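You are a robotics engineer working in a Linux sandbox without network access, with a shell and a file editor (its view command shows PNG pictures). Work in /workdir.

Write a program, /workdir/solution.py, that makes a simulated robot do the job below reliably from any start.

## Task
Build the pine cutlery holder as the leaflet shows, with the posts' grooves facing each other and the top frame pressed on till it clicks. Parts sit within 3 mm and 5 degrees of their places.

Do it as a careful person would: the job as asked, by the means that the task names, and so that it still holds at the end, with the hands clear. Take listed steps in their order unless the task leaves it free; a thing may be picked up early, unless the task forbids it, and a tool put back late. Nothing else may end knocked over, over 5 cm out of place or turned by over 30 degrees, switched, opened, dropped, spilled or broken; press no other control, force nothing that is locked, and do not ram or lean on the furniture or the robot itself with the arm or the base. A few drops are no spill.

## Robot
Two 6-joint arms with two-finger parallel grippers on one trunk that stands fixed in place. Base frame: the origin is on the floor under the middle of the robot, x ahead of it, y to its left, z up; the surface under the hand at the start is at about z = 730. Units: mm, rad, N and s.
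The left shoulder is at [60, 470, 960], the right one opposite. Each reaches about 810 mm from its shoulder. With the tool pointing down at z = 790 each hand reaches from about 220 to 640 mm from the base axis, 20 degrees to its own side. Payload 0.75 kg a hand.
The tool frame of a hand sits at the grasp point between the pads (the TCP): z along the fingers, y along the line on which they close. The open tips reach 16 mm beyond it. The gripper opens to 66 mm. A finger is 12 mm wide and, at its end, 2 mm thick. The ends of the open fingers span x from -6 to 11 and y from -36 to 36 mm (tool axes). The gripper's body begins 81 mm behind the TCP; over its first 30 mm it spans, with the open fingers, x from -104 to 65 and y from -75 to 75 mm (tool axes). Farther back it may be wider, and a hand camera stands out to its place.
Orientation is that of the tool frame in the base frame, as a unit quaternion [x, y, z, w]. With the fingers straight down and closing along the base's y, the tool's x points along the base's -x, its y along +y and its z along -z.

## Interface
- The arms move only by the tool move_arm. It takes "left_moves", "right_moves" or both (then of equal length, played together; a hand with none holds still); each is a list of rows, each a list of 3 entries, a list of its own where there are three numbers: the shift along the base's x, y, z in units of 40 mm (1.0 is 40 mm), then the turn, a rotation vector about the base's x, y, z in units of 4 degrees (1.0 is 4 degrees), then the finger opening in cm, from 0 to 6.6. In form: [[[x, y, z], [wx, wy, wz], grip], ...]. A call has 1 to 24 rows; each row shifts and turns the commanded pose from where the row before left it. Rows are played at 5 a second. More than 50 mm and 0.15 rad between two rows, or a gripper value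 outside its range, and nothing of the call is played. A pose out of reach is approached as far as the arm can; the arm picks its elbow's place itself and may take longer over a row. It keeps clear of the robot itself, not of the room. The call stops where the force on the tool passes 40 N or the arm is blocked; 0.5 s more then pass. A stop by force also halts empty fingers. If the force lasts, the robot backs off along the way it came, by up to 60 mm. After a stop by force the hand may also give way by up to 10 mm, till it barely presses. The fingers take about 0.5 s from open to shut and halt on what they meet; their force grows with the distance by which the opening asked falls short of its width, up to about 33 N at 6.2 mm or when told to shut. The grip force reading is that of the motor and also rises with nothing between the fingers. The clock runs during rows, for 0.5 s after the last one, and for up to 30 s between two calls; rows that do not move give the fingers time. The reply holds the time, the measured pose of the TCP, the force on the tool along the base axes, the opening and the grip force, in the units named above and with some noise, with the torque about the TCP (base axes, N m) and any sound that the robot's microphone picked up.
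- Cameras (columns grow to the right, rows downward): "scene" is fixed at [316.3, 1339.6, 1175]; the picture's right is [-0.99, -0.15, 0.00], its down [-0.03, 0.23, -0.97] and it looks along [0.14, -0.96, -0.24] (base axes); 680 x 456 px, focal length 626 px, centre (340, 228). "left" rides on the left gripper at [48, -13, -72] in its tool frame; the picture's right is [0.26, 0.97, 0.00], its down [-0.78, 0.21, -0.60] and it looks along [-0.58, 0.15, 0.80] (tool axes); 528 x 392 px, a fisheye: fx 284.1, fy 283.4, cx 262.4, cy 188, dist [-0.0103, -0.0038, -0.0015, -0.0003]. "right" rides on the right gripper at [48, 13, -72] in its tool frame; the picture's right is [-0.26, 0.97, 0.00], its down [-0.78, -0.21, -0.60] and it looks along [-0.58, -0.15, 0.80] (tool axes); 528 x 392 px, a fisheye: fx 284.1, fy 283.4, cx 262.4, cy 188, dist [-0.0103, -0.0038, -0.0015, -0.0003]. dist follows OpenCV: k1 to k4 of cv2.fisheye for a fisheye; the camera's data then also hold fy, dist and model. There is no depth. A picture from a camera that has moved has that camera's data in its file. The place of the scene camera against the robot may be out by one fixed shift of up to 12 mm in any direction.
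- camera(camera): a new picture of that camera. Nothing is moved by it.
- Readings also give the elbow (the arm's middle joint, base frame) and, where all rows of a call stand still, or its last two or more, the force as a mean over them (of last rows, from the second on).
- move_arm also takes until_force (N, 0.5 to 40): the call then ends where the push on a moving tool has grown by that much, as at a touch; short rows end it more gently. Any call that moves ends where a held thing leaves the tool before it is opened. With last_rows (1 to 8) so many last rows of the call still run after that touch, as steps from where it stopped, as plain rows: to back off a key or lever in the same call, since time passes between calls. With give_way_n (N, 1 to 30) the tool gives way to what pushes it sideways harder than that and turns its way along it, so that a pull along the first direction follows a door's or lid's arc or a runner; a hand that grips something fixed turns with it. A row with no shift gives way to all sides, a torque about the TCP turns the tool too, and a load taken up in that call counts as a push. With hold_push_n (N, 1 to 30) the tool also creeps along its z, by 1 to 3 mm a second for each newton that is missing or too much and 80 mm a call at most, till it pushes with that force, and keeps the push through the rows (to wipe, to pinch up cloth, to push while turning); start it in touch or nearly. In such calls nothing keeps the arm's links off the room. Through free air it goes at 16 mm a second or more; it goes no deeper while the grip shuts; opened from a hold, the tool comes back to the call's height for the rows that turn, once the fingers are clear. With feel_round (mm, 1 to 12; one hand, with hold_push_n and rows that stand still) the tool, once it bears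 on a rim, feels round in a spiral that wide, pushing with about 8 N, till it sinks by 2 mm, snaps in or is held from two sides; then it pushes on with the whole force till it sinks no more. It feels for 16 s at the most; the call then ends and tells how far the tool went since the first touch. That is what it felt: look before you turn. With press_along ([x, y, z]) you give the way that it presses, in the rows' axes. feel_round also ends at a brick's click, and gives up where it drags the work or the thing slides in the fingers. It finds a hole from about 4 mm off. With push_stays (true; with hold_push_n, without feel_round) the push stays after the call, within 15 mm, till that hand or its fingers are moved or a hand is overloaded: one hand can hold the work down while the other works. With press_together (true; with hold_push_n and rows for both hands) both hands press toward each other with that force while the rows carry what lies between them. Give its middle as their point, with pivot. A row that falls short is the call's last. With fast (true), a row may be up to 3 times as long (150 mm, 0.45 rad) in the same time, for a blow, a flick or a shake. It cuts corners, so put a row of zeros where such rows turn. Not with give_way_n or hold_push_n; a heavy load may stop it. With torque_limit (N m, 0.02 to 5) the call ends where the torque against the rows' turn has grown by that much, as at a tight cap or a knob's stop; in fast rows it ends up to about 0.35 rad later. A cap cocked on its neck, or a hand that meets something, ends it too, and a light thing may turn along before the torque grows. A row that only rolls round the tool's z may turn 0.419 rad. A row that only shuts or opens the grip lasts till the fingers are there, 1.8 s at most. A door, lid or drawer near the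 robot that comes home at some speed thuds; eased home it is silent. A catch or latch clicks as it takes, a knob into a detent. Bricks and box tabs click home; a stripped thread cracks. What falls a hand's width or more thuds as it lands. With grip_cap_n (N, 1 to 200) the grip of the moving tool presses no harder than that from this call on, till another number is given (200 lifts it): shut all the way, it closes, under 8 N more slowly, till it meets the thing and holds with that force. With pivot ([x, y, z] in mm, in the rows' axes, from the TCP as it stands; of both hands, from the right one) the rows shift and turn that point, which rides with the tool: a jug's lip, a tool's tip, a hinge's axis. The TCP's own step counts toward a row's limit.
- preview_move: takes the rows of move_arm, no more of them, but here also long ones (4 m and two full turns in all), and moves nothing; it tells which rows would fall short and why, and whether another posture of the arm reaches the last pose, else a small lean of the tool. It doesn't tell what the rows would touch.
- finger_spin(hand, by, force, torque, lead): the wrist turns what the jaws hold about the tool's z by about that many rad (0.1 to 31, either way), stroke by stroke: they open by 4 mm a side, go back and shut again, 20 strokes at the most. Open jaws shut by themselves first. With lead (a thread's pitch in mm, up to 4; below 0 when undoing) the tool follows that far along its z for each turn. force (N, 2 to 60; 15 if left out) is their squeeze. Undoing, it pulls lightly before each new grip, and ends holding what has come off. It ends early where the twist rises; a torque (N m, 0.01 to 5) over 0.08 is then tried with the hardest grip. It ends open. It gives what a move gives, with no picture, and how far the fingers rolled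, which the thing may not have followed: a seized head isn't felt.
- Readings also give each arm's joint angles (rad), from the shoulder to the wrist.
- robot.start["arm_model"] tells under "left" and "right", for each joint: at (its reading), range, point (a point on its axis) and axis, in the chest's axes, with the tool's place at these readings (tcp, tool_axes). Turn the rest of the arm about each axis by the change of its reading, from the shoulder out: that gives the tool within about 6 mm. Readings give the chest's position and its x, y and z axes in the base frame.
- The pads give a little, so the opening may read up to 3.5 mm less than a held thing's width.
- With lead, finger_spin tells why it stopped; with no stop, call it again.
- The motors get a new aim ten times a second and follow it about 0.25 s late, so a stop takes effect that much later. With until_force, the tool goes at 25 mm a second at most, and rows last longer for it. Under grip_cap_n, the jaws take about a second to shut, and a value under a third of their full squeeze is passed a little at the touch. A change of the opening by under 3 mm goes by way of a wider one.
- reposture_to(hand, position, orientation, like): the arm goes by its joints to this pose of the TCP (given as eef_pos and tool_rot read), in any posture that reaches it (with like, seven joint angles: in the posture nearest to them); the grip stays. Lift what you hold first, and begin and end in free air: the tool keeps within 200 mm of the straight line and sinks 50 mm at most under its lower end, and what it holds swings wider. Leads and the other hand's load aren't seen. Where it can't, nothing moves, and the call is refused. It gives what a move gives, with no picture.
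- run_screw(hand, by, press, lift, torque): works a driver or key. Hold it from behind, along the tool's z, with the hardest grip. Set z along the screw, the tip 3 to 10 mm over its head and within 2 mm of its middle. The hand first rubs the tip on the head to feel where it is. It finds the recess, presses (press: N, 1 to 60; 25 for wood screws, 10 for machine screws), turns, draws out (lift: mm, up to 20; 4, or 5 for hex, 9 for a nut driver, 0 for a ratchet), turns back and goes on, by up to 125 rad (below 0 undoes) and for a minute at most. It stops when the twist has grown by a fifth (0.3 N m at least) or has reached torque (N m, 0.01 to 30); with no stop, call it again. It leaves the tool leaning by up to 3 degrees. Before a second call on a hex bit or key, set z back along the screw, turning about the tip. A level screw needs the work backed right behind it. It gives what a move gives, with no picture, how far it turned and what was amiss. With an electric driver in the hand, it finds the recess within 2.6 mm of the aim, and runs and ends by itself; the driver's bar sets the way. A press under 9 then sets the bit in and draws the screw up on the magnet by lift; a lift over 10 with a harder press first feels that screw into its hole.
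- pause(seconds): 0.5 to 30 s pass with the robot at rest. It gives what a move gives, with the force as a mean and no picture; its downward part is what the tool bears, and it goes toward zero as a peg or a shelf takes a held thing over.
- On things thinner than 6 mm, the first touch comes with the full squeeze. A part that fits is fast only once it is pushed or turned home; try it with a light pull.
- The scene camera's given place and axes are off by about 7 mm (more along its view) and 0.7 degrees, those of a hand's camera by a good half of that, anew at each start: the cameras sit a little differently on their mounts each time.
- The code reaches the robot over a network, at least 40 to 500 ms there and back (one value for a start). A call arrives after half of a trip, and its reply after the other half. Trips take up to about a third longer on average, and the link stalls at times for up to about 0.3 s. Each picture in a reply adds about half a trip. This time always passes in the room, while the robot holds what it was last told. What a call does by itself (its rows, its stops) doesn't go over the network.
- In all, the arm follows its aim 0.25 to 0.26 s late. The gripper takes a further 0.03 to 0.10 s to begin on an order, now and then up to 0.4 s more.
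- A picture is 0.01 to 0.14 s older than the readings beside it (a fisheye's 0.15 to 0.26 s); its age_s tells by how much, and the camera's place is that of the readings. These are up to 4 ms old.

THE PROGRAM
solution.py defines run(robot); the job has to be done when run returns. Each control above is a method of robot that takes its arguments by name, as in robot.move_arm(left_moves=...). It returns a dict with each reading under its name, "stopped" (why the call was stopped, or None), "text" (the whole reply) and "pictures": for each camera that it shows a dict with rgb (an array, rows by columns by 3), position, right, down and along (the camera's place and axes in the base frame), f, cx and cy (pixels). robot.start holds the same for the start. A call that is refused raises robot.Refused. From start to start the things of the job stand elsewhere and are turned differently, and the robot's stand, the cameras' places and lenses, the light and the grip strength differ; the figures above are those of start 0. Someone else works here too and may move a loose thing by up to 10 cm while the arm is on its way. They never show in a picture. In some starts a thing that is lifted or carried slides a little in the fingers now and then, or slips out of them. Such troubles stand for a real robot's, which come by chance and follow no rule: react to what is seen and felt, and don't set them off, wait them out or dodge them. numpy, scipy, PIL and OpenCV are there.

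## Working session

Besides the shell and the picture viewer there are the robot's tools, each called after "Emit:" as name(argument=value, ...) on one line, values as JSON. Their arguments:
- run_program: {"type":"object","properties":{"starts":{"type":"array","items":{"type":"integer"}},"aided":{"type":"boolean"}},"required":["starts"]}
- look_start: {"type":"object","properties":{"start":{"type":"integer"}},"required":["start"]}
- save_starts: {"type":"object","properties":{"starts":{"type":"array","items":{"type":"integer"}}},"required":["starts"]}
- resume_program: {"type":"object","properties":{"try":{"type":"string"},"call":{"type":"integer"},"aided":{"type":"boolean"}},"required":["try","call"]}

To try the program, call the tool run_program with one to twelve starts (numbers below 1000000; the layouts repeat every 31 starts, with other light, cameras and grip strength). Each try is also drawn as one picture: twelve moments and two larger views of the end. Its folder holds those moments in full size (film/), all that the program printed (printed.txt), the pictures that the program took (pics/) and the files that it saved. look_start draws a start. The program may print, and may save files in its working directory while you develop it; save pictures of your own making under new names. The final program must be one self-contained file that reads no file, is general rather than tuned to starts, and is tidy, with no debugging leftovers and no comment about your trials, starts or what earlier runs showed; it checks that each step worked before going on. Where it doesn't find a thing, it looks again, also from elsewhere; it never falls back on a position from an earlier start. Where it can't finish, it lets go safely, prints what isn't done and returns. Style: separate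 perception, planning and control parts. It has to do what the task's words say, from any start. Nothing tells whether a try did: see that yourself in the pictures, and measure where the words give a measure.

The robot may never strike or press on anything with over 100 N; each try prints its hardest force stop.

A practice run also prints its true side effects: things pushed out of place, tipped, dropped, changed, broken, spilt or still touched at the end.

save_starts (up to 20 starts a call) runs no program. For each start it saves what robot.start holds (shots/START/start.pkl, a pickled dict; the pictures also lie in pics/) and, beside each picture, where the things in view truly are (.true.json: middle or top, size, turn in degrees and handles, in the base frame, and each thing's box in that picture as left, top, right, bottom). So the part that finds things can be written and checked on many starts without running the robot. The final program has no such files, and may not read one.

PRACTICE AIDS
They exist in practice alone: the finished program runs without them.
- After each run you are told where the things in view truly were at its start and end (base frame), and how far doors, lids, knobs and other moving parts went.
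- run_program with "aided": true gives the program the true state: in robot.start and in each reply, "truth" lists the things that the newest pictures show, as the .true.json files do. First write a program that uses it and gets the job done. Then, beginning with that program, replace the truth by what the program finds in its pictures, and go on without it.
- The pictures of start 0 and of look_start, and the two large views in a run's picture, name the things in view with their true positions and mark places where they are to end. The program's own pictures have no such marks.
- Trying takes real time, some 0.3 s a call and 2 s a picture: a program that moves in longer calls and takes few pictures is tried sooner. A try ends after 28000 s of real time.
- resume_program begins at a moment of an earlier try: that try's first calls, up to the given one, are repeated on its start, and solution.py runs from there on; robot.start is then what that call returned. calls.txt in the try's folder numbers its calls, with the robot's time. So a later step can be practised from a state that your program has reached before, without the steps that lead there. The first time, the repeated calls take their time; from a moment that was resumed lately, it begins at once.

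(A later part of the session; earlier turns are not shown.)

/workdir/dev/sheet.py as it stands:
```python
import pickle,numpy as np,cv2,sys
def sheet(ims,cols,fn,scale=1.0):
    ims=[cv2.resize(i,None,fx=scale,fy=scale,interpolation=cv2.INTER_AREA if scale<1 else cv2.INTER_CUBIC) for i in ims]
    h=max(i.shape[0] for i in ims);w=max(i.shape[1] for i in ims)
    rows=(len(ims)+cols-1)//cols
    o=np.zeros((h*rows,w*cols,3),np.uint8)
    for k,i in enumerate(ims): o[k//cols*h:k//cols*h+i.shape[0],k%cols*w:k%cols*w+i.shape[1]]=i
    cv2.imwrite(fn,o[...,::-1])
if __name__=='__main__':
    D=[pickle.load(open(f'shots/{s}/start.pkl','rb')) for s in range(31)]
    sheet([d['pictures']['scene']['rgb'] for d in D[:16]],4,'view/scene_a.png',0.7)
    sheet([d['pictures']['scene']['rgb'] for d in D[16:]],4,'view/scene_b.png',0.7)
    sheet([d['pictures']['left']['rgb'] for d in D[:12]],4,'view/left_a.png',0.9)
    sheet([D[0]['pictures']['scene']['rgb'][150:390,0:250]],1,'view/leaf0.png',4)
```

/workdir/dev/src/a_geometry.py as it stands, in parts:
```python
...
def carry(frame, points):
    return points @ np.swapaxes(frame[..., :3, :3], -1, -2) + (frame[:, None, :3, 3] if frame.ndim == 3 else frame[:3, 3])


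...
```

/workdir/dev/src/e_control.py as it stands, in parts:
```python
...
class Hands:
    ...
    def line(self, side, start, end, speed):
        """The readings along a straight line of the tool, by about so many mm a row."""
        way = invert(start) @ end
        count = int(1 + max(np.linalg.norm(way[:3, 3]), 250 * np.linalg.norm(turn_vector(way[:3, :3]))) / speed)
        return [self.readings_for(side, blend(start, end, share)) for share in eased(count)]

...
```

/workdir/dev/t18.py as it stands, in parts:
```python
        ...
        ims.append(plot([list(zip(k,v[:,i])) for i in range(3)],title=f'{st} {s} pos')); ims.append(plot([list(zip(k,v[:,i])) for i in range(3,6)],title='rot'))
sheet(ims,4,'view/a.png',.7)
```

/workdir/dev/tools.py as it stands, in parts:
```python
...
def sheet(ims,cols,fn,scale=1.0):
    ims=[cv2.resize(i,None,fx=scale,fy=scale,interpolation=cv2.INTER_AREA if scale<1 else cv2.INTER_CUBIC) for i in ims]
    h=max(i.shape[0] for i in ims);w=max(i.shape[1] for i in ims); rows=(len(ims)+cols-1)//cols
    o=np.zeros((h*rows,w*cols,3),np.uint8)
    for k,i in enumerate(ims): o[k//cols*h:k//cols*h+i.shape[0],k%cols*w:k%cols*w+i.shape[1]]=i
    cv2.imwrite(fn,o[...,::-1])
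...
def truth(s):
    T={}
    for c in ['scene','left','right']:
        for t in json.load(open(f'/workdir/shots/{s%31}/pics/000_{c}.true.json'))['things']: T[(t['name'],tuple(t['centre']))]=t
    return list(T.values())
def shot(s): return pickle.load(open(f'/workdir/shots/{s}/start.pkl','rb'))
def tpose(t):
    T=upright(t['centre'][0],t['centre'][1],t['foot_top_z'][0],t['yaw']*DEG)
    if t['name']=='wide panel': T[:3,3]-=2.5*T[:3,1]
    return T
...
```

```bash
cd /workdir && cat dev/src/e_control.py dev/tools.py dev/x2.py dev/lib.py dev/build.py
```

```text
# ======================================================================================
# Control
# ======================================================================================

STIFFNESS = np.array([60, 240, 220, 45, 70, 12]) * 1e3      # N mm for each rad that a joint is pushed aside
FRICTION = np.array([4, 11, 7, 2, 1.5, 3.5]) * 1e-3         # rad by which a joint trails its aim


def sag(side, joints):
    """How far the arm's weight turns each joint from its aim."""
    tool, axes, _ = arm_chain(side, joints)
    hand = axes @ np.cross(tool[:3, 2], -Z)
    fore, upper = np.sin(joints[1] + joints[2]), np.sin(joints[1] + .197)
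    return 1e-3 * np.array([0, 17 * upper + 10 * fore, 8 * fore + 4 * hand[2], 6 * hand[3], 8 * hand[4], 0])


def eased(count):
    return (1 - np.cos(np.linspace(0, np.pi, count + 1)[1:])) / 2


class Arm:
    """One arm's command, and by how much it has to lead the soft, sticky joints.

    The lead makes up for the sag, for friction in the way that a joint moves, for the give under a
    wanted downward push, and for a bias that is learnt from where the joints come to rest.
    """

    def __init__(self, side, reply):
        self.side, self.grip, self.bias = side, 66.0, np.zeros(6)
        self.command = tool_at(side, self.led(read_joints(reply, side), 0))

    def led(self, joints, way, push=0.0, point=np.zeros(3)):
        tool, axes, points = arm_chain(self.side, joints)
        give = np.cross(axes, carry(tool, point) - points) @ (-push * Z) / STIFFNESS
        return joints + self.bias + FRICTION * way - sag(self.side, joints) + give

    def rows_to(self, joints):
        """The rows of move_arm that take the command to these joint angles."""
        target = tool_at(self.side, joints)
        shift, spin = target[:3, 3] - self.command[:3, 3], turn_vector(target[:3, :3] @ self.command[:3, :3].T)
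        count = int(1 + max(np.linalg.norm(shift) / 48, np.linalg.norm(spin) / .145))
        self.command = target
        return [[list(shift / count / 40), list(spin / count / (4 * DEG)), self.grip / 10]] * count


class Hands:
    """Moves the arms by poses as they truly are, and takes their pictures."""

    def __init__(self, robot, scene):
        self.robot, self.scene, self.reply = robot, scene, robot.start
        self.arms = {side: Arm(side, robot.start) for side in SIDES}
        self.white = dict.fromkeys(SIDES)

    def call(self, name, **arguments):
        self.reply = getattr(self.robot, name)(**arguments)
        self.scene.joints = {side: read_joints(self.reply, side) for side in SIDES}
        return self.reply

    def picture(self, side):
        picture = Picture(self.robot.camera(camera=side)['pictures'][side], self.reply, side, self.white[side])
        self.white[side] = picture.white
        self.scene.take_in(picture)
        return picture

    def play(self, side, aims, **options):
        rows = [row for joints in aims for row in self.arms[side].rows_to(joints)]
        for start in range(0, len(rows), 24):
            self.call('move_arm', **{side + '_moves': rows[start:start + 24]}, **options)

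    def readings_for(self, side, tool):
        return joints_for(side, tool) - self.scene.offsets[side]

    def reposture(self, side, joints):
        """A move by the robot's own planner, after which the command is known for certain."""
        arm = self.arms[side]
        arm.command, arm.bias = tool_at(side, joints - sag(side, joints)), np.zeros(6)
        self.call('reposture_to', hand=side, position=list(arm.command[:3, 3]), like=list(np.insert(joints, 2, 0)),
                  orientation=list(Rotation.from_matrix(arm.command[:3, :3]).as_quat()))

    def follow(self, side, path, pushes=None, point=np.zeros(3), learn=.7):
        """Takes the joints along a path of readings, leading each in the way that it has to go."""
        arm, pushes = self.arms[side], np.zeros(len(path)) if pushes is None else pushes
        aims, last, way = [], self.scene.joints[side], np.zeros(6)
        for joints, push in zip(path, pushes):
            moving = np.abs(joints - last) > np.array([.5, 1.5, 1.5, 2.5, 2.5, 2.5]) * 1e-3
            way, last = np.where(moving, np.sign(joints - last), way), np.where(moving, joints, last)
            aims.append(arm.led(joints, way, push, point))
        self.play(side, aims + 2 * aims[-1:] + [arm.led(path[-1], .3 * way, pushes[-1], point)])
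        arm.bias += learn * np.abs(way) * (path[-1] - self.scene.joints[side])

    def line(self, side, start, end, speed):
        """The readings along a straight line of the tool, by about so many mm a row."""
        way = invert(start) @ end
        count = int(1 + max(np.linalg.norm(way[:3, 3]), 250 * np.linalg.norm(turn_vector(way[:3, :3]))) / speed)
        return [self.readings_for(side, blend(start, end, share)) for share in eased(count)]

    def glide(self, side, tool, speed=20.0, **options):
        self.follow(side, self.line(side, self.scene.pose(side), tool, speed), **options)

    def swing(self, side, tool):
        start, end = self.scene.joints[side], self.readings_for(side, tool)
        self.follow(side, [start + share * (end - start) for share in eased(int(2 + np.abs(end - start).max() / .075))])

    def way_down(self, side, tool):
        return np.where(self.readings_for(side, raised(tool, -5)) - self.readings_for(side, tool) > -1e-6, 1, -1)

    def poise(self, side, tool):
        """Comes to a pose from a little above, with every joint turning as it will on the way down.

        Friction then acts alike each time, so that the miss of one approach corrects the next.
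        """
        arm, way, end = self.arms[side], self.way_down(side, tool), self.readings_for(side, tool)
        start = self.readings_for(side, raised(tool, 2)) - way * np.array([2, 1, 1, 2, 2, 4]) * 1e-3
        aims = 3 * [arm.led(start, -way)] + [arm.led(start + share * (end - start), way) for share in (0, .5, 1, 1, 1, 1)]
        self.play(side, aims + [arm.led(end, .3 * way)])
        arm.bias += end - self.scene.joints[side]

    def lower(self, side, tool, depth, speed, push=0.0, point=np.zeros(3)):
        """Goes straight down from the pose of the last poise."""
        arm, way = self.arms[side], self.way_down(side, tool) * np.array([.3, 1, 1, 1, 1, 1])
        shares = np.linspace(0, 1, int(2 + depth / speed))
        aims = [arm.led(self.readings_for(side, raised(tool, -share * depth)), way, share * push, point) for share in shares]
        self.play(side, aims + 2 * aims[-1:])

    def set_grip(self, side, opening):
        self.arms[side].grip = opening
        self.call('move_arm', **{side + '_moves': [[[0, 0, 0], [0, 0, 0], opening / 10]]})


import pickle, json, time, sys
np.set_printoptions(suppress=True,precision=2,linewidth=200)
def sheet(ims,cols,fn,scale=1.0):
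    ims=[cv2.resize(i,None,fx=scale,fy=scale,interpolation=cv2.INTER_AREA if scale<1 else cv2.INTER_CUBIC) for i in ims]
    h=max(i.shape[0] for i in ims);w=max(i.shape[1] for i in ims); rows=(len(ims)+cols-1)//cols
    o=np.zeros((h*rows,w*cols,3),np.uint8)
    for k,i in enumerate(ims): o[k//cols*h:k//cols*h+i.shape[0],k%cols*w:k%cols*w+i.shape[1]]=i
    cv2.imwrite(fn,o[...,::-1])
def draw(scene,pic,sc=1.5,gamma=.7,crop=None,text='',dots=True):
    im=(255*(pic.rgb/255.)**gamma).astype(np.uint8); im[~pic.clear,2]=np.minimum(im[~pic.clear,2].astype(int)+40,255)
    x0,y0,x1,y1=crop or (0,0,im.shape[1],im.shape[0])
    im=cv2.resize(im[y0:y1,x0:x1],None,fx=sc,fy=sc,interpolation=cv2.INTER_CUBIC)
    for b in scene.bodies() if dots else ():
        i=scene.in_sight(pic,b,b.shape.points)
        for u in pic.project(carry(scene.sighting(pic,b)[0],b.shape.points[i])):
            cv2.circle(im,tuple((((u-[x0,y0]+.5)*sc-.5)*16).astype(int)),8,(0,255,0),-1,cv2.LINE_AA,4)
    cv2.putText(im,text,(4,14),0,.5,(255,255,0),1)
    return im
def truth(s):
    T={}
    for c in ['scene','left','right']:
        for t in json.load(open(f'/workdir/shots/{s%31}/pics/000_{c}.true.json'))['things']: T[(t['name'],tuple(t['centre']))]=t
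    return list(T.values())
def shot(s): return pickle.load(open(f'/workdir/shots/{s}/start.pkl','rb'))
def tpose(t):
    T=upright(t['centre'][0],t['centre'][1],t['foot_top_z'][0],t['yaw']*DEG)
    if t['name']=='wide panel': T[:3,3]-=2.5*T[:3,1]
    return T
def six(T): return np.r_[T[:3,3],turn_vector(T[:3,:3])/DEG]
def kit_scene(o):
    S=Scene({s:read_joints(o,s) for s in SIDES}); B={}
    for n,sh,rack in(('post board',POST_BOARD,POST_RACK),('panel board',PANEL_BOARD,PANEL_RACK)):
        B[n]=S.add(n,sh)
        for k,(p,x,y,yaw) in enumerate(rack):
            nm={POST:'post',WIDE_PANEL:'wide',NARROW_PANEL:'narrow'}[p]+str(k); B[nm]=S.add(nm,p)
            S.put(B[nm],B[n],upright(x,y,BOARD_THICKNESS,yaw),spread(.7,.2,.4,.7))
    B['pine base']=S.add('pine base',BASE); B['top frame']=S.add('top frame',FRAME)
    return S,B
def extra(o): return [l for l in o['text'].split('\n') if l.strip() and not l.startswith(('left_','right_','time','chest','left joints','right joints'))]
class Spy:
    """wraps the robot: logs all calls"""
    def __init__(self,robot): self.r=robot; self.start=robot.start; self.Refused=robot.Refused; self.log=[('start',{},robot.start)]; self.n=0
    def __getattr__(self,name):
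        f=getattr(self.r,name)
        def g(**a):
            o=f(**a); self.n+=1; self.log.append((name,a,o))
            if name!='camera' and (extra(o) or o['stopped']): print('   !',self.n,o.get('time'),o['stopped'],extra(o))
            return o
        return g
    def dump(self): pickle.dump(self.log,open('log.pkl','wb'))
def replay(fn):
    """yield (n,name,args,reply,side,cmdpose,[row poses]) with the command reconstructed"""
    log=pickle.load(open(fn,'rb')); cmd={}; out=[]
    for n,(name,a,o) in enumerate(log):
        if name=='reposture_to':
            cmd[a['hand']]=pose(a['position'],Rotation.from_quat(a['orientation']).as_matrix()); out.append((n,name,a,o,a['hand'],cmd[a['hand']],[]))
        if name=='move_arm':
          for side in SIDES:
            if side+'_moves' not in a or cmd.get(side) is None: continue
            T=cmd[side]; ps=[]
            for s,w,g in a[side+'_moves']:
                T=pose(T[:3,3]+40*np.array(s),turn(np.array(w)*4*DEG)@T[:3,:3]); ps.append(T)
            cmd[side]=T
            if o['stopped'] or 'out of reach' in o['text'] or 'hold_push_n' in a: cmd[side]=None
            else: out.append((n,name,a,o,side,T,ps))
    return out
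def which(robot):
    return min(range(31),key=lambda s:np.linalg.norm(np.r_[shot(s)['left_eef_pos'],shot(s)['right_eef_pos']]-np.r_[robot.start['left_eef_pos'],robot.start['right_eef_pos']]))
def plot(series,w=700,h=450,title=''):
    im=np.full((h,w,3),255,np.uint8); al=np.concatenate([np.array(s) for s in series]); lo,hi=al.min(0),al.max(0)
    f=lambda p:(int(30+(p[0]-lo[0])/(hi[0]-lo[0]+1e-9)*(w-50)),int(h-25-(p[1]-lo[1])/(hi[1]-lo[1]+1e-9)*(h-50)))
    for s,c in zip(series,[(255,0,0),(0,130,0),(0,0,255),(0,0,0)]):
        for a,b in zip(s,s[1:]): cv2.line(im,f(a),f(b),c,1); cv2.circle(im,f(b),2,c,-1)
    cv2.putText(im,f'{title} x {lo[0]:.1f}..{hi[0]:.1f} y {lo[1]:.1f}..{hi[1]:.1f}',(5,15),0,.5,(0,0,0)); return im
exec(open('/workdir/dev/tools.py').read())
def run(robot):
    robot=Spy(robot); ims=[]
    try: work(robot,ims)
    finally:
        robot.dump()
        for k in range(0,len(ims),12): sheet(ims[k:k+12],4,f'ov{k//12}.jpg')
def work(robot,ims):
    S,B=kit_scene(robot.start); H=Hands(robot,S); base=B['pine base']
    def look(sides,tag,bodies=None):
        ps=[H.picture(s) for s in sides]; S.fit(ps,bodies or S.bodies())
        for p in ps: ims.append(draw(S,p,1,text=f'{robot.n} {tag}'))
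        return ps
    def sup(ps,b): return [tuple(np.round(S.support([p],b),2).tolist()) for p in ps]
    def rd(side): o=H.reply; return f"t{o['time']:.0f} F{np.array(o[side+'_contact_force'])} T{np.array(o[side+'_torque'])} w{o[side+'_grip_width']}"
    ps={}
    for side in SIDES:
        H.reposture(side,joints_for(side,hand_pose([300,330*SIGN[side],1080])))
    for side in SIDES:
        p=H.picture(side); S.fit_mount(p); n='post board' if side=='left' else 'panel board'
        print(n,S.locate([p],B[n],np.array([420,260 if side=='left' else -300,730]),160,np.arange(-115,-64,10)*DEG,20,6),S.last)
    mid=(S.pose(B['post board'])+S.pose(B['panel board']))[:3,3]/2
    H.swing('left',hand_pose(mid+[-80,60,260],-30*DEG)); p=H.picture('left'); S.fit([p],S.bodies())
    print('base',S.locate([p],base,mid,120,np.arange(0,180,10)*DEG),S.last,six(S.pose(base))); ims.append(draw(S,p,1))
    # ---- drag
    for shift,spin,push in(([-40,-20,0],0,5),([-20,0,0],35,8)):
        c=S.pose(base)[:3,3]+20*Z; T=hand_pose(c+16*Z,-45*DEG-spin/2*DEG); b0=S.pose(base)
        H.swing('left',raised(T,130)); look(['left'],'above base'); b0=S.pose(base); c=b0[:3,3]+20*Z; T=hand_pose(c+16*Z,-45*DEG-spin/2*DEG)
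        H.glide('left',raised(T,15)); look(['left'],'near base'); b0=S.pose(base); c=b0[:3,3]+20*Z; T=hand_pose(c+16*Z,-45*DEG-spin/2*DEG)
        H.poise('left',raised(T,3)); print('poised',six(invert(T)@S.pose('left')),rd('left'))
        H.lower('left',raised(T,3),3,1,push); print('pressed',six(invert(T)@S.pose('left')),rd('left'))
        T2=hand_pose(c+16*Z+shift,-45*DEG+spin/2*DEG); path=H.line('left',T,T2,5)
        H.follow('left',path,np.full(len(path),push),learn=0); print('dragged',six(invert(T2)@S.pose('left')),rd('left'))
        T3=S.pose('left'); H.follow('left',[H.readings_for('left',T3)]*3,[push*.6,push*.3,0],learn=0); H.glide('left',raised(T3,130))
        p=H.picture('left'); S.fit([p],[b for b in S.bodies() if b is not base])
        print('base',S.locate([p],base,b0[:3,3],80,np.arange(0,180,10)*DEG),'moved',S.pose(base)[:3,3]-b0[:3,3],wrap(yaw_of(S.pose(base))-yaw_of(b0),np.pi)/DEG); ims.append(draw(S,p,1))
    # ---- observer
    c=S.pose(base)[:3,3]; az=np.arctan2(*(c-SHOULDER['right'])[1::-1])
    H.swing('right',hand_pose(c+[-130*np.cos(az),-130*np.sin(az),190]-25*about_z(az)@Y*0,az-10*DEG,15*DEG)); 
    H.swing('right',hand_pose(c+[-175*np.cos(az),-175*np.sin(az),165],az+10*DEG,25*DEG)); look(['right'],'observer')
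    slots=[upright(-62,-37,7,0),upright(62,-37,7,np.pi/2),upright(62,37,7,np.pi),upright(-62,37,7,-np.pi/2)]
    slots.sort(key=lambda s:-np.linalg.norm((S.pose(base)@s)[:3,3]-SHOULDER['left']))
    for k,(slot,lean,off) in enumerate(zip(slots,(20,10,0,0),(0,0,.9,2))):
        print('== post',k,'lean',lean,'off',off); post=B[f'post{k}']; side='left'
        gs=[hand_pose([0,0,76],h*np.pi/2,lean*DEG)@pose([-3,0,-12]) for h in range(4)]
        def cost(g):
            a,b=joints_for(side,raised(S.pose(base)@slot@g,100)),joints_for(side,S.pose(post)@g)
            return abs(a[5])+(abs(b[5])>2.9)*9
        g=min(gs,key=cost)
        H.set_grip(side,44); H.swing(side,raised(S.pose(post)@g,125)); look([side],'above post')
        H.glide(side,raised(S.pose(post)@g,45)); look([side],'near post')
        H.glide(side,S.pose(post)@g,8); ps=look([side],'at post'); print('grasp miss',six(invert(S.pose(post)@g)@S.pose(side)),sup(ps,post))
        H.poise(side,S.pose(post)@g); print('grasp miss',six(invert(S.pose(post)@g)@S.pose(side)))
        H.set_grip(side,0); print('shut',rd(side)); S.hand_over(post,side,spread(1.5,.7,2,2)); l0=post.local
        H.glide(side,raised(S.pose(side),30),5,learn=0); print('lifted',rd(side)); H.glide(side,raised(S.pose(side),95))
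        ps=look([side],'held'); print('held',six(invert(l0)@post.local),sup(ps,post))
        tool=lambda h: raised(S.pose(base)@slot,h)@invert(post.local)
        H.swing(side,tool(125)); H.glide(side,tool(25)); ps=look(SIDES,'over hole'); print('held',six(invert(l0)@post.local),sup(ps,post),sup(ps,base))
        err=lambda: six(invert(S.pose(base)@slot)@S.pose(post))
        aim=lambda: pose(about_z(.5)@X*off)@tool(15.5)
        H.glide(side,aim(),4); print('glide',err())
        for i in range(3):
            T=aim(); H.poise(side,T); print('poise',err())
            if i==1: look(SIDES,'hover'); print(' seen',err())
        H.lower(side,T,6,1); print('lower',err(),rd(side)); look(SIDES,'lowered'); print(' seen',err())
        if err()[2]>11.5:
            S.loosen(post,spread(.5,.5,1,1))
            o=H.call('move_arm',left_moves=[[[0,0,0],[0,0,0],0]]*3,hold_push_n=8,feel_round=3,press_along=[0,0,-1]); print('feel',err(),rd(side))
            S.loosen(base,spread(2,.1,.1,1)); look(SIDES,'felt'); print(' seen',err())
        else:
            T=raised(T,-6); H.lower(side,T,9.5,2); print('in',err(),rd(side)); T=raised(T,-9.5)
            for push in(4,8,14,20):
                arm=H.arms[side]; H.play(side,[arm.led(H.readings_for(side,T),H.way_down(side,T)*[.3,1,1,1,1,1],push*s,post.local[:3,3]) for s in(.8,.9,1,1,1)]); print('push',push,err(),rd(side))
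                if push in(8,20): S.loosen(base,spread(1,.1,.1,1)); S.loosen(post,spread(.5,1,1,1)); look(SIDES,'pushed'); print(' seen',err(),six(invert(l0)@post.local))
            H.play(side,[arm.led(H.readings_for(side,T),0,push*s,post.local[:3,3]) for s in(.6,.3,0,0)]); print('relaxed',err(),rd(side))
        H.set_grip(side,36); S.hand_over(post,base,spread(.5,1,1,1)); S.loosen(base,spread(1,.1,.1,1))
        H.glide(side,raised(S.pose(side),60),10,learn=0); ps=look(SIDES,'released'); print('final',err(),sup(ps,post))
        H.glide(side,raised(S.pose(side),40),learn=0); H.reposture(side,S.joints[side])
"""dev: all of src in this namespace, plus drawing and truth helpers"""
import glob as _g, pickle, json, sys, time
for _f in sorted(_g.glob('/workdir/dev/src/*.py')): exec(compile(open(_f).read(),_f,'exec'))
exec(open('/workdir/dev/tools.py').read())
import sys,glob
def source(extra=()):
    return ''.join(open(f).read() for f in sorted(glob.glob('/workdir/dev/src/*.py'))+list(extra))
if __name__=='__main__':
    open('/workdir/solution.py','w').write(source(sys.argv[1:]).rstrip()+'\n')
```

View /workdir/start0/pics/000_scene.png

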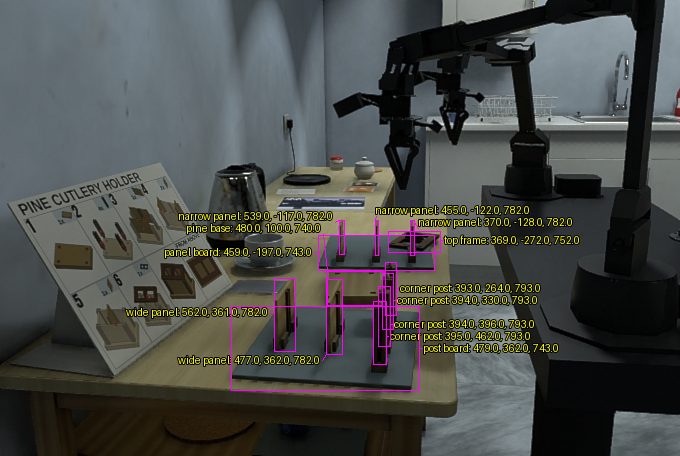

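```bash
cd /workdir && ls view runs/011_start0 runs/011_start0/film && cat dev/t13.py dev/show.py && cat dev/x5.py && cat runs/011_start0/printed.txt | cut -c1-220 | head -120
```

```text
runs/011_start0:
calls.txt
film
film.png
log.pkl
ov0.jpg
ov1.jpg
ov2.jpg
ov3.jpg
ov4.jpg
ov5.jpg
pics
printed.txt
solution.py

runs/011_start0/film:
00_0s.png
01_19s.png
02_37s.png
03_59s.png
04_78s.png
05_97s.png
06_131s.png
07_160s.png
08_198s.png
09_239s.png
10_285s.png
11_330s.png

view:
a.png
b.png
c.png
leaf0.png
left_a.png
med_left.png
med_right.png
scene_a.png
scene_b.png
from lib import *
def rect(T,hx,hy,n=12):
    s=np.linspace(-1,1,n); p=np.r_[np.c_[s,s*0+1],np.c_[s,s*0-1],np.c_[s*0+1,s],np.c_[s*0-1,s]]*[hx,hy]
    return carry(T,np.c_[p,np.zeros(len(p))+4])
def need(side,p,head,ztcp,offs=(0,)):
    best=99
    for off in offs:
      for lean in np.arange(0,50,2.5):
        for sg in (1,-1):
            d=np.array([np.cos(head),np.sin(head),0])*sg
            w=np.r_[p[:2],ztcp]-d*off-200*(d*np.sin(lean*DEG)-Z*np.cos(lean*DEG))
            if np.linalg.norm(w-SHOULDER[side])<592: best=min(best,lean)
        if best<99: break
    return best
for st in range(31):
    TT={t['name']:tpose(t) for t in truth(st) if 'foot_top_z' in t}
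    b=TT['pine base']; pb,nb=TT['post board'],TT['panel board']
    def leans(b):
        y=yaw_of(b)
        po=max(min(need('left',carry(b,np.array([i*62,j*37,0.])),y+k*np.pi/2,850) for k in(0,1)) for i in(-1,1) for j in(-1,1))
        wi=max(need('left',carry(b,np.array([0,j*37,0.])),y,925,(25,)) for j in(-1,1))
        na=max(need('right',carry(b,np.array([i*62,0,0.])),y+np.pi/2,925,(10,)) for i in(-1,1))
        return po,wi,na
    near=min(rect(pb,145,135)[:,0].min(),rect(nb,145,135)[:,0].min())
    near=nb[0,3]-150
    best=None
    for yaw in range(-90,90,15):
        for y in np.arange(-200,160,10):
            T=upright(0,y,730,yaw*DEG); T[0,3]=near-rect(T,80,55)[:,0].min()
            r=rect(T,80,55)
            if min(POST_BOARD.distance(carry(invert(pb),r)).min(),PANEL_BOARD.distance(carry(invert(nb),r)).min())<6: continue
            l=leans(T); c=max(l)+.2*sum(l)
            if best is None or c<best[0]: best=(c,T,l)
    pick=max(need('right',carry(nb,np.array([-75,85,0.])),yaw_of(nb),850,(10,)),0), need('right',TT['top frame'][:3,3],yaw_of(TT['top frame'])+np.pi/2,800), need('left',carry(pb,np.array([0,85,0.])),yaw_of(pb),850,(25,))
    print(st,'base',b[:2,3].round(),round(yaw_of(b)/DEG),'dist',[round(np.linalg.norm((b[:3,3]-SHOULDER[s])[:2])) for s in SIDES],'now',np.array(leans(b)),'best',best[1][:2,3].round(),round(yaw_of(best[1])/DEG),np.array(best[2]),'picks',np.array(pick), 'boards',pb[:2,3].round(),nb[:2,3].round())
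import sys,cv2,glob,numpy as np
sys.path.insert(0,'dev')
from sheet import sheet
# usage: show.py out cols scale files...
fs=sys.argv[4:]
ims=[]
for f in fs:
    i=cv2.imread(f)[...,::-1].copy()
    cv2.putText(i,f.split('/')[-1][:-4],(5,15),0,0.5,(255,255,0),1)
    ims.append(i)
sheet(ims,int(sys.argv[2]),'view/'+sys.argv[1]+'.png',float(sys.argv[3]))
exec(open('/workdir/dev/tools.py').read())
def run(robot):
    st=which(robot); robot=Spy(robot); S,B=kit_scene(robot.start); H=Hands(robot,S); rec=[]
    q0={s:joints_for(s,hand_pose([540,470*SIGN[s],970],0,10*DEG)) for s in SIDES}
    for s in SIDES: H.reposture(s,q0[s])
    R=lambda *v:[list(map(float,v[:3])),list(map(float,v[3:])),6.6]
    if st==0:
        L=[R(.2,-.2,.4,0,0,0),R(0,0,0,0,0,0),R(0,0,0,0,0,0)]+[R(-.05,.05,-.1,0,0,0)]*4+[R(0,0,0,0,0,0)]
        Rr=[R(.2,-.2,.4,.4,-.4,.4),R(0,0,0,0,0,0),R(0,0,0,0,0,0)]+[R(-.05,.05,-.1,-.1,.1,-.1)]*4+[R(0,0,0,0,0,0)]
        calls=[(L,Rr)]*25
    elif st==1: calls=[([R(0,.2,-.2,0,0,0)],[R(0,0,-.2,0,0,.4)])]+[([R(0,.003,-.04,0,0,0)],[R(0,0,-.04,0,0,.01)])]*45
    else: calls=[([R(-.2,0,-.2,0,0,0)],[R(0,0,-.2,0,-.4,0)])]+[([R(-.003,0,-.04,0,0,0)],[R(0,0,-.04,0,-.01,0)])]*45
    for a,b in calls:
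        o=H.call('move_arm',left_moves=a,right_moves=b)
        rec.append({s:np.r_[o[s+'_eef_pos'],turn_vector(S.pose(s)[:3,:3]@tool_at(s,q0[s])[:3,:3].T)*1e3,(np.delete(o[s+'_joint angles'],2)-q0[s])*1e3] for s in SIDES})
    pickle.dump((q0,rec),open('rec.pkl','wb'))
post board True (np.float64(715.0), np.float64(0.8601398601398601), np.float64(0.8507795859211434))
panel board True (np.float64(128.0), np.float64(0.8046875), np.float64(0.8334657511178629))
base True (np.float64(125.0), np.float64(0.856), np.float64(0.9853801169590644)) [483.96  99.5  730.11  -0.04  -0.01  97.57]
poised [ 1.15  1.2  -0.34  0.01  0.56 -0.06] t17 F[-1.7  0.8  0.7] T[0.   0.13 0.  ] w66.0
pressed [-0.05  1.1   0.91  0.13 -0.1  -0.2 ] t19 F[ 0.8  1.4 15.1] T[-0.18  0.31 -0.1 ] w65.9
dragged [-0.75 21.87  0.61 -0.68 -0.29 -1.73] t23 F[ 8.1 -1.2  9.3] T[-0.15  0.23  0.03] w65.3
base True moved [-0.74 -0.35  0.04] -0.23237945375430763
poised [-0.02 -0.88 -3.39  0.12  0.11  0.04] t36 F[-3.3  2.3  1.2] T[-0.02 -0.09 -0.09] w65.8
pressed [ 1.02 -1.35  1.32  0.23  0.05 -0.2 ] t39 F[ 0.  -1.2 23.6] T[0.16 0.06 0.06] w65.7
dragged [ 1.97 12.55  0.93 -0.61  1.01 -0.39] t47 F[-9.6 12.5 22.4] T[-0.63  0.21 -0.3 ] w65.2
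base True moved [ 0.6  -0.37 -0.12] 0.1586600841406295
== post 0 lean 20 off 0
grasp miss [ 0.2  -0.37  0.4   0.13  0.35  0.4 ] [(100.0, 0.91, 0.68)]
grasp miss [ 0.24 -1.24  0.45  0.16 -0.31 -0.44]
shut t79 F[ 1.2 -0.2  0.5] T[ 0.   -0.08  0.06] w17.4
lifted t82 F[ 6.4  1.5 -1.7] T[ 0.01  0.1  -0.07] w17.4
held [ 0.45 -0.65 -0.91  0.68 -0.58  3.  ] [(91.0, 0.87, 0.9)]
held [ 0.27 -0.57 -0.84  0.63 -0.47  2.85] [(91.0, 0.55, 0.96), (24.0, 0.88, 1.0)] [(51.0, 0.94, 0.99), (141.0, 0.7, 0.99)]
glide [-0.58 -0.79 15.39 -0.04 -0.18 -0.36]
poise [ 0.68  0.88 13.73  0.32 -0.1   0.2 ]
poise [ 1.75 -0.65 12.48 -0.04 -0.31  0.11]
 seen [ 1.54 -0.7  12.49 -0.05 -0.25  0.05]
poise [-0.84 -0.21 13.6  -0.03  0.02 -0.34]
lower [-1.07 -0.34 12.61 -0.11  0.24  0.08] t112 F[ 5.  -4.2  1.6] T[-0.05  0.12 -0.02] w17.4
 seen [-1.31 -0.56 12.53 -0.16  0.32  0.05]
   ! 58 130.8 None ['the left tool went since the first touch: [3.9, -1.7, -2.7]']
feel [-5.92 -7.46 10.01 -1.57  1.41  0.07] t131 F[-4.2  5.4 10. ] T[-0.01 -0.05 -0.08] w17.4
 seen [-4.6  -6.01 10.9  -2.21  0.57 -0.28]
final [-4.32 -5.69 12.63 -3.95 -0.44 -0.63] [(91.0, 0.14, 0.05), (52.0, 0.23, 0.17)]
== post 1 lean 10 off 0
grasp miss [ 0.57 -1.22  0.84  0.06 -0.16 -0.44] [(66.0, 0.89, 0.81)]
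grasp miss [ 0.59 -0.2  -0.18  0.12  0.    0.21]
shut t161 F[-1.6  1.1  0.7] T[ 0.04 -0.13 -0.02] w17.5
lifted t163 F[ 2.2 -0.3 -2.4] T[ 0.03  0.06 -0.08] w17.5
held [ 0.03 -0.91 -0.6  -0.79  0.24 -0.97] [(53.0, 0.91, 0.92)]
   ! 82 176.8 None ['left hand out of reach, approached as far as the arm can: row 3 (row 3: the arm would meet the other arm; short by 10.0 mm and 0.0 rad)', 'the left wrist leant on something, up to 6 N']
held [-0.25 -0.81 -0.26 -0.68  0.18 -0.72] [(53.0, 0.79, 0.75), (46.0, 0.57, 0.95)] [(117.0, 0.86, 0.91), (137.0, 0.66, 0.91)]
   ! 85 180.2 None ['left hand out of reach, approached as far as the arm can: row 7 (row 7: the arm would meet the other arm; short by 5.0 mm and 0.0 rad)']
glide [-2.87 -2.56 88.68 -0.74 -0.12  0.17]
   ! 86 181.1 None ['left hand out of reach, approached as far as the arm can: row 1 (row 1: the arm would meet the other arm; short by 37.0 mm and 0.017 rad)']
poise [-2.86 -2.46 88.58 -0.73 -0.12  0.17]
   ! 87 182.0 None ['left hand out of reach, approached as far as the arm can: row 1 (row 1: the arm would meet the other arm; short by 29.0 mm and 0.0 rad)']
poise [-2.96 -2.45 88.58 -0.74 -0.12  0.16]
 seen [-2.81 -2.35 88.84 -0.68 -0.14  0.23]
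   ! 90 183.9 None ['left hand out of reach, approached as far as the arm can: row 1 (row 1: the arm would meet the other arm; short by 26.0 mm and 0.0 rad)']
poise [-2.9  -2.24 88.74 -0.68 -0.14  0.23]
   ! 91 184.8 None ['left hand out of reach, approached as far as the arm can: row 1 (row 1: the arm would meet the other arm; short by 38.0 mm and 0.017 rad)']
lower [-2.89 -2.14 88.74 -0.68 -0.14  0.23] t185 F[ 6.4 -7.3  1.1] T[ 0.06  0.   -0.1 ] w17.5
 seen [-2.92 -2.07 88.73 -0.65 -0.1   0.26]
   ! 94 198.5 None ["left hand out of reach, approached as far as the arm can: row 1, 2, 3 (row 1: the arm would meet the robot's body; short by 0.0 mm and 0.0 rad)"]
feel [-3.09 -1.85 88.23 -0.65 -0.1   0.25] t198 F[ 4.8 -5.6  0.8] T[ 0.01  0.04 -0.06] w17.5
 seen [-3.24 -1.63 88.08 -0.53  0.03  0.23]
   ! 98 202.7 None ['left hand out of reach, approached as far as the arm can: row 1 (row 1: the arm is stretched; short by 19.0 mm and 0.0 rad)']
final [-3.85 -1.61 87.47 -0.95  0.72 -0.  ] [(61.0, 0.13, 0.17), (65.0, 0.2, 0.04)]
   ! 101 204.9 None ['left hand out of reach, approached as far as the arm can: row 1 (row 1: the arm would meet the other arm; short by 21.0 mm and 0.0 rad)']
== post 2 lean 0 off 0.9
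grasp miss [-0.36  0.2   0.36 -0.05  0.1  -0.09] [(146.0, 0.81, 0.85)]
grasp miss [ 0.25  0.28  0.94 -0.05 -0.01 -0.09]
shut t224 F[1.6 0.8 0.3] T[ 0.    0.02 -0.06] w17.3
lifted t226 F[ 0.   0.3 -2.2] T[0.06 0.04 0.04] w17.3
held [-0.2  -0.1  -0.89  0.65 -0.38 -0.46] [(115.0, 0.8, 0.86)]
held [-0.12 -0.13 -0.45  0.6  -0.25 -0.3 ] [(114.0, 0.75, 0.91), (102.0, 0.7, 0.89)] [(43.0, 0.79, 0.75), (134.0, 0.66, 0.92)]
glide [-0.01 -0.87 13.96 -0.15 -0.14 -0.02]
poise [-0.73 -0.92 14.55 -0.04 -0.15 -0.01]
poise [-0.79 -0.34 14.98 -0.24  0.09 -0.13]
 seen [-0.84 -0.27 14.83 -0.3   0.07 -0.02]
poise [-0.88 -0.43 15.62 -0.08  0.05  0.1 ]
lower [-1.14  0.44 11.92  0.28  0.14  0.2 ] t251 F[ 2.  -0.7  4.7] T[0.13 0.11 0.01] w17.3
 seen [-1.21  0.65 11.93  0.27  0.2   0.16]
   ! 128 255.1 stopped in row 3 (left hand): it sank and bears again, or is held from two sides; the commanded pose is now the measured one ['the left tool went since the first touch: [0.5, 0.1, -11.4]', 'stopped in row 
feel [-2.47  1.28  0.15  0.53  0.52  0.11] t255 F[-4.5  3.8 -0.2] T[-0.08 -0.16 -0.01] w17.3
 seen [-0.76 -0.28  0.58 -0.67 -0.24 -0.22]
final [ 0.16 -0.37  1.19 -0.24 -0.08  0.41] [(148.0, 0.72, 0.88), (160.0, 0.65, 0.87)]
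== post 3 lean 0 off 2
grasp miss [-0.14  0.02 -0.63  0.01  0.05  0.05] [(67.0, 0.81, 0.74)]
grasp miss [ 0.25  0.43 -0.71 -0.23  0.27  0.05]
shut t280 F[-2.5  1.1 -0.2] T[-0.07 -0.11  0.03] w17.0
lifted t283 F[ 3.3 -3.  -1.5] T[0.08 0.05 0.05] w17.0
held [-0.11  0.9  -0.97  0.38  0.44 -0.35] [(44.0, 0.93, 0.79)]
held [-0.24  0.9  -0.54  0.44  0.35 -0.39] [(44.0, 0.86, 0.87), (70.0, 0.9, 0.95)] [(70.0, 0.81, 0.87), (125.0, 0.69, 0.93)]
glide [-0.94  1.69 15.61 -0.13  0.01 -0.1 ]
poise [-0.35  1.84 15.44  0.04  0.15 -0.1 ]
poise [-1.22  1.67 13.4  -0.22 -0.06  0.15]
 seen [-1.27  1.87 14.09 -0.16 -0.12  0.01]
poise [-0.74  4.38 16.82  0.24 -0.23  0.01]
lower [ 0.07  0.2  11.12 -0.   -0.15 -0.17] t309 F[ 0.5 -0.8  1.3] T[ 0.02  0.1  -0.06] w17.0
 seen [-0.02  0.06 10.64 -0.06 -0.14 -0.24]
in [ 0.05 -0.06  1.05 -0.05  0.01 -0.27] t312 F[ 1.3 -0.4  2.5] T[ 0.02  0.08 -0.04] w17.0
push 4 [ 0.34  0.26  0.76  0.1  -0.16 -0.27] t314 F[ 1.8 -1.3 14.3] T[ 0.21  0.18 -0.02] w17.0
push 8 [ 0.35  0.36  0.76  0.1  -0.16 -0.27] t315 F[ 2.2 -1.2 21.4] T[ 0.2   0.1  -0.02] w17.0
 seen [-0.01  0.03  0.86 -0.31  0.06 -0.26] [-0.67  0.44 -0.17  0.12  0.42 -0.6 ]
push 14 [-4.56 -1.19 -9.5  -0.65  0.97 -0.37] t318 F[ 7.4 -4.4 23.7] T[ 0.16 -0.1  -0.05] w17.0
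push 20 [-18.66  -9.9  -34.52  -2.55   3.13  -0.09] t320 F[ 9.2 -5.4 15.2] T[ 0.12 -0.17 -0.06] w16.9
 seen [-15.72  -2.44 -33.38  -1.32   3.53   0.26] [-0.28  1.57  1.44  1.27  0.56  0.23]
relaxed [ -5.53   1.32 -10.17  -0.45   2.01   0.4 ] t322 F[ 0.4  1.3 -6.7] T[ 0.07  0.01 -0.04] w16.8
final [-3.64  1.64 -3.49  0.64  1.67  0.77] [(52.0, 0.42, 0.8), (91.0, 0.81, 0.96)]
```

View /workdir/view/leaf0.png

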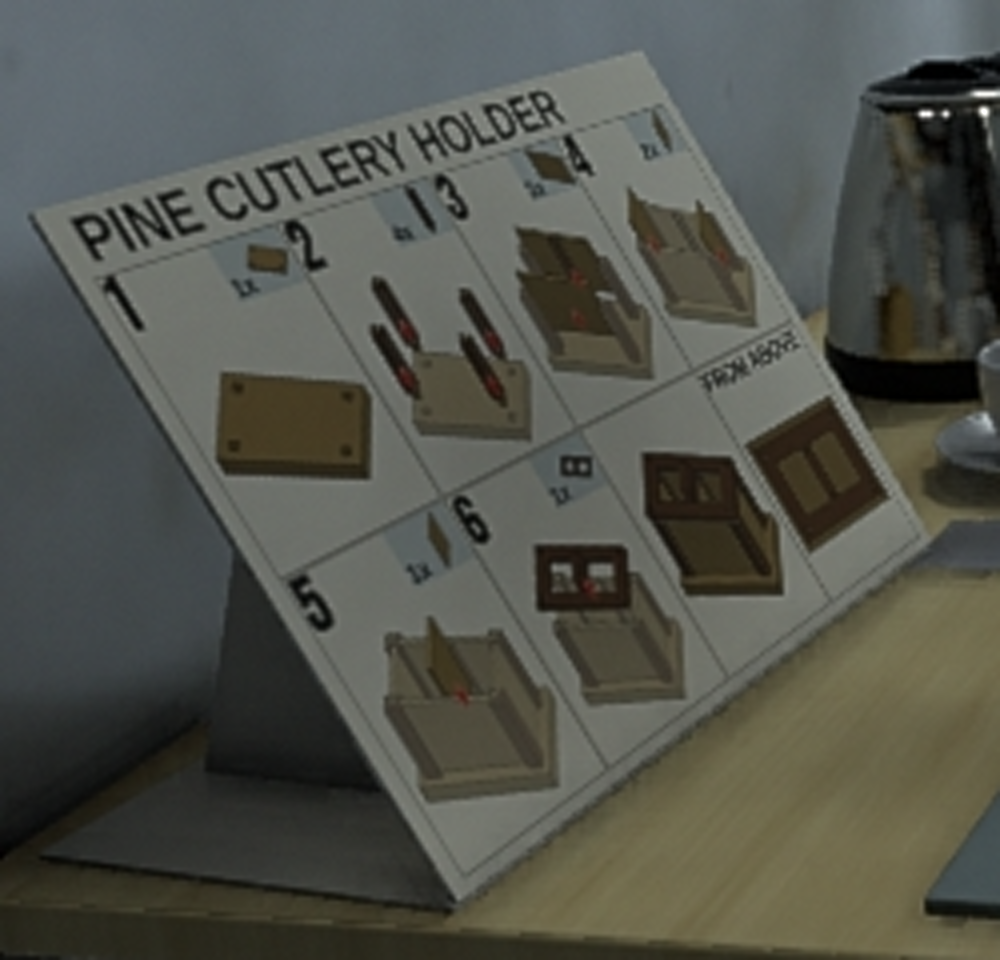

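View /workdir/runs/011_start0/ov4.jpg

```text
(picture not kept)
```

```bash
cd /workdir && python dev/t13.py
```

```text
0 base [480. 100.] 98 dist [560, 708] now [17.5  0.  99. ] best [406.  60.] -30 [ 7.5  0.  17.5] picks [5. 0. 0.] boards [479. 362.] [ 459. -197.]
1 base [ 470. -154.] 118 dist [747, 518] now [99.  47.5  0. ] best [352. -90.] -90 [42.5 20.   0. ] picks [0. 0. 0.] boards [462. 148.] [ 447. -436.]
2 base [428. -59.] -43 dist [644, 552] now [40. 20.  0.] best [335. -10.] 0 [12.5  5.   0. ] picks [0. 0. 0.] boards [394. 202.] [ 405. -340.]
3 base [457.  28.] -89 dist [594, 637] now [32.5 15.  99. ] best [302.  20.] -30 [0. 0. 0.] picks [0. 0. 0.] boards [408. 306.] [ 355. -230.]
4 base [307.  54.] -152 dist [484, 579] now [ 0.   0.  32.5] best [202.  10.] -90 [0. 0. 0.] picks [0. 0. 0.] boards [313. 312.] [ 297. -232.]
5 base [ 468. -100.] 158 dist [701, 551] now [99.  99.   2.5] best [360. -90.] -90 [45.  22.5  0. ] picks [0. 0. 0.] boards [471. 151.] [ 455. -340.]
6 base [522. -74.] 10 dist [714, 608] now [99 99 99] best [352. -60.] -90 [32.5 12.5  0. ] picks [0. 0. 0.] boards [450. 172.] [ 447. -381.]
7 base [496.  -8.] 76 dist [647, 635] now [99 99 99] best [345.  30.] -15 [5. 0. 5.] picks [0. 0. 0.] boards [429. 268.] [ 403. -308.]
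8 base [532. -41.] 3 dist [696, 638] now [99 99 99] best [450.   0.] -45 [27.5  7.5 12.5] picks [0. 0. 0.] boards [514. 251.] [ 505. -290.]
9 base [360. -67.] 102 dist [615, 502] now [32.5 12.5  0. ] best [285. -10.] 0 [2.5 0.  0. ] picks [0. 0. 0.] boards [392. 199.] [ 355. -340.]
10 base [ 382. -103.] -4 dist [657, 488] now [99. 99.  0.] best [214. -80.] -90 [17.5  0.   0. ] picks [0. 0. 0.] boards [302. 154.] [ 309. -331.]
11 base [379.  22.] 129 dist [550, 586] now [10.  0. 10.] best [205.   0.] -90 [0. 0. 0.] picks [0. 0. 0.] boards [309. 289.] [ 300. -243.]
12 base [386.  93.] 173 dist [498, 651] now [ 0.   0.  32.5] best [312.  40.] -30 [0. 0. 0.] picks [0. 0. 0.] boards [401. 364.] [ 365. -200.]
13 base [ 497. -101.] -37 dist [719, 572] now [99.  42.5  5. ] best [391. -80.] -60 [37.5 15.   0. ] picks [ 0.   0.  22.5] boards [513. 163.] [ 453. -385.]
14 base [523.  66.] -173 dist [614, 708] now [45. 30. 99.] best [404.  70.] -30 [ 5.  0. 20.] picks [10.  0.  0.] boards [440. 331.] [ 457. -175.]
15 base [359. -62.] 3 dist [610, 506] now [30. 99.  0.] best [285.   0.] 0 [0. 0. 0.] picks [0. 0. 0.] boards [406. 223.] [ 355. -326.]
16 base [ 523. -130.] 171 dist [758, 574] now [99. 99. 20.] best [390. -90.] -60 [40.  17.5  0. ] picks [ 0.  0. 99.] boards [506. 138.] [ 452. -399.]Traceback (most recent call last):
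  File "/workdir/dev/t13.py", line 17, in <module>
    b=TT['pine base']; pb,nb=TT['post board'],TT['panel board']
                                              ~~^^^^^^^^^^^^^^^
KeyError: 'panel board'
```

```bash
cd /workdir && cat > dev/t20.py <<'E'
from lib import *
ims=[]
for st in map(int,sys.argv[1:]):
    TT={t['name']:tpose(t) for t in truth(st) if 'foot_top_z' in t}
    o=shot(st); out=np.zeros((400,560,3),np.uint8)
    xs,ys=np.meshgrid(np.arange(900,100,-2.),np.arange(560,-560,-2.),indexing='ij'); P=np.stack([xs,ys,0*xs+730],-1)
    for cam in('scene','right','left'):
        d=o['pictures'][cam]; q=(P-d['position'])@np.array([d['right'],d['down'],d['along']]).T
        if cam=='scene': uv=q[...,:2]/q[...,2:]*d['f']+[d['cx'],d['cy']]; ok=np.ones(xs.shape,bool)
        else: continue
        im=cv2.remap(d['rgb'],uv.astype(np.float32),None,cv2.INTER_LINEAR); out[ok]=im[ok]
    out=(255*(out/255.)**.7).astype(np.uint8)
    px=lambda p:(int((560-p[1])/2),int((900-p[0])/2))
    for n,(hx,hy) in(('post board',(145,135)),('panel board',(145,135)),('pine base',(80,55))):
        if n in TT: cv2.polylines(out,[np.array([px(p) for p in carry(TT[n],np.array([[hx,hy,0],[-hx,hy,0],[-hx,-hy,0],[hx,-hy,0.]]))])],True,(0,255,0))
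    for x in range(200,900,100): cv2.line(out,px((x,560)),px((x,530)),(255,0,0))
    cv2.putText(out,str(st),(25,15),0,.5,(255,255,0)); ims.append(out)
sheet(ims,3,'view/a.png')
E
python dev/t20.py 3 6 7 10 11 14 16 8 24
```

```text
(no output)
```

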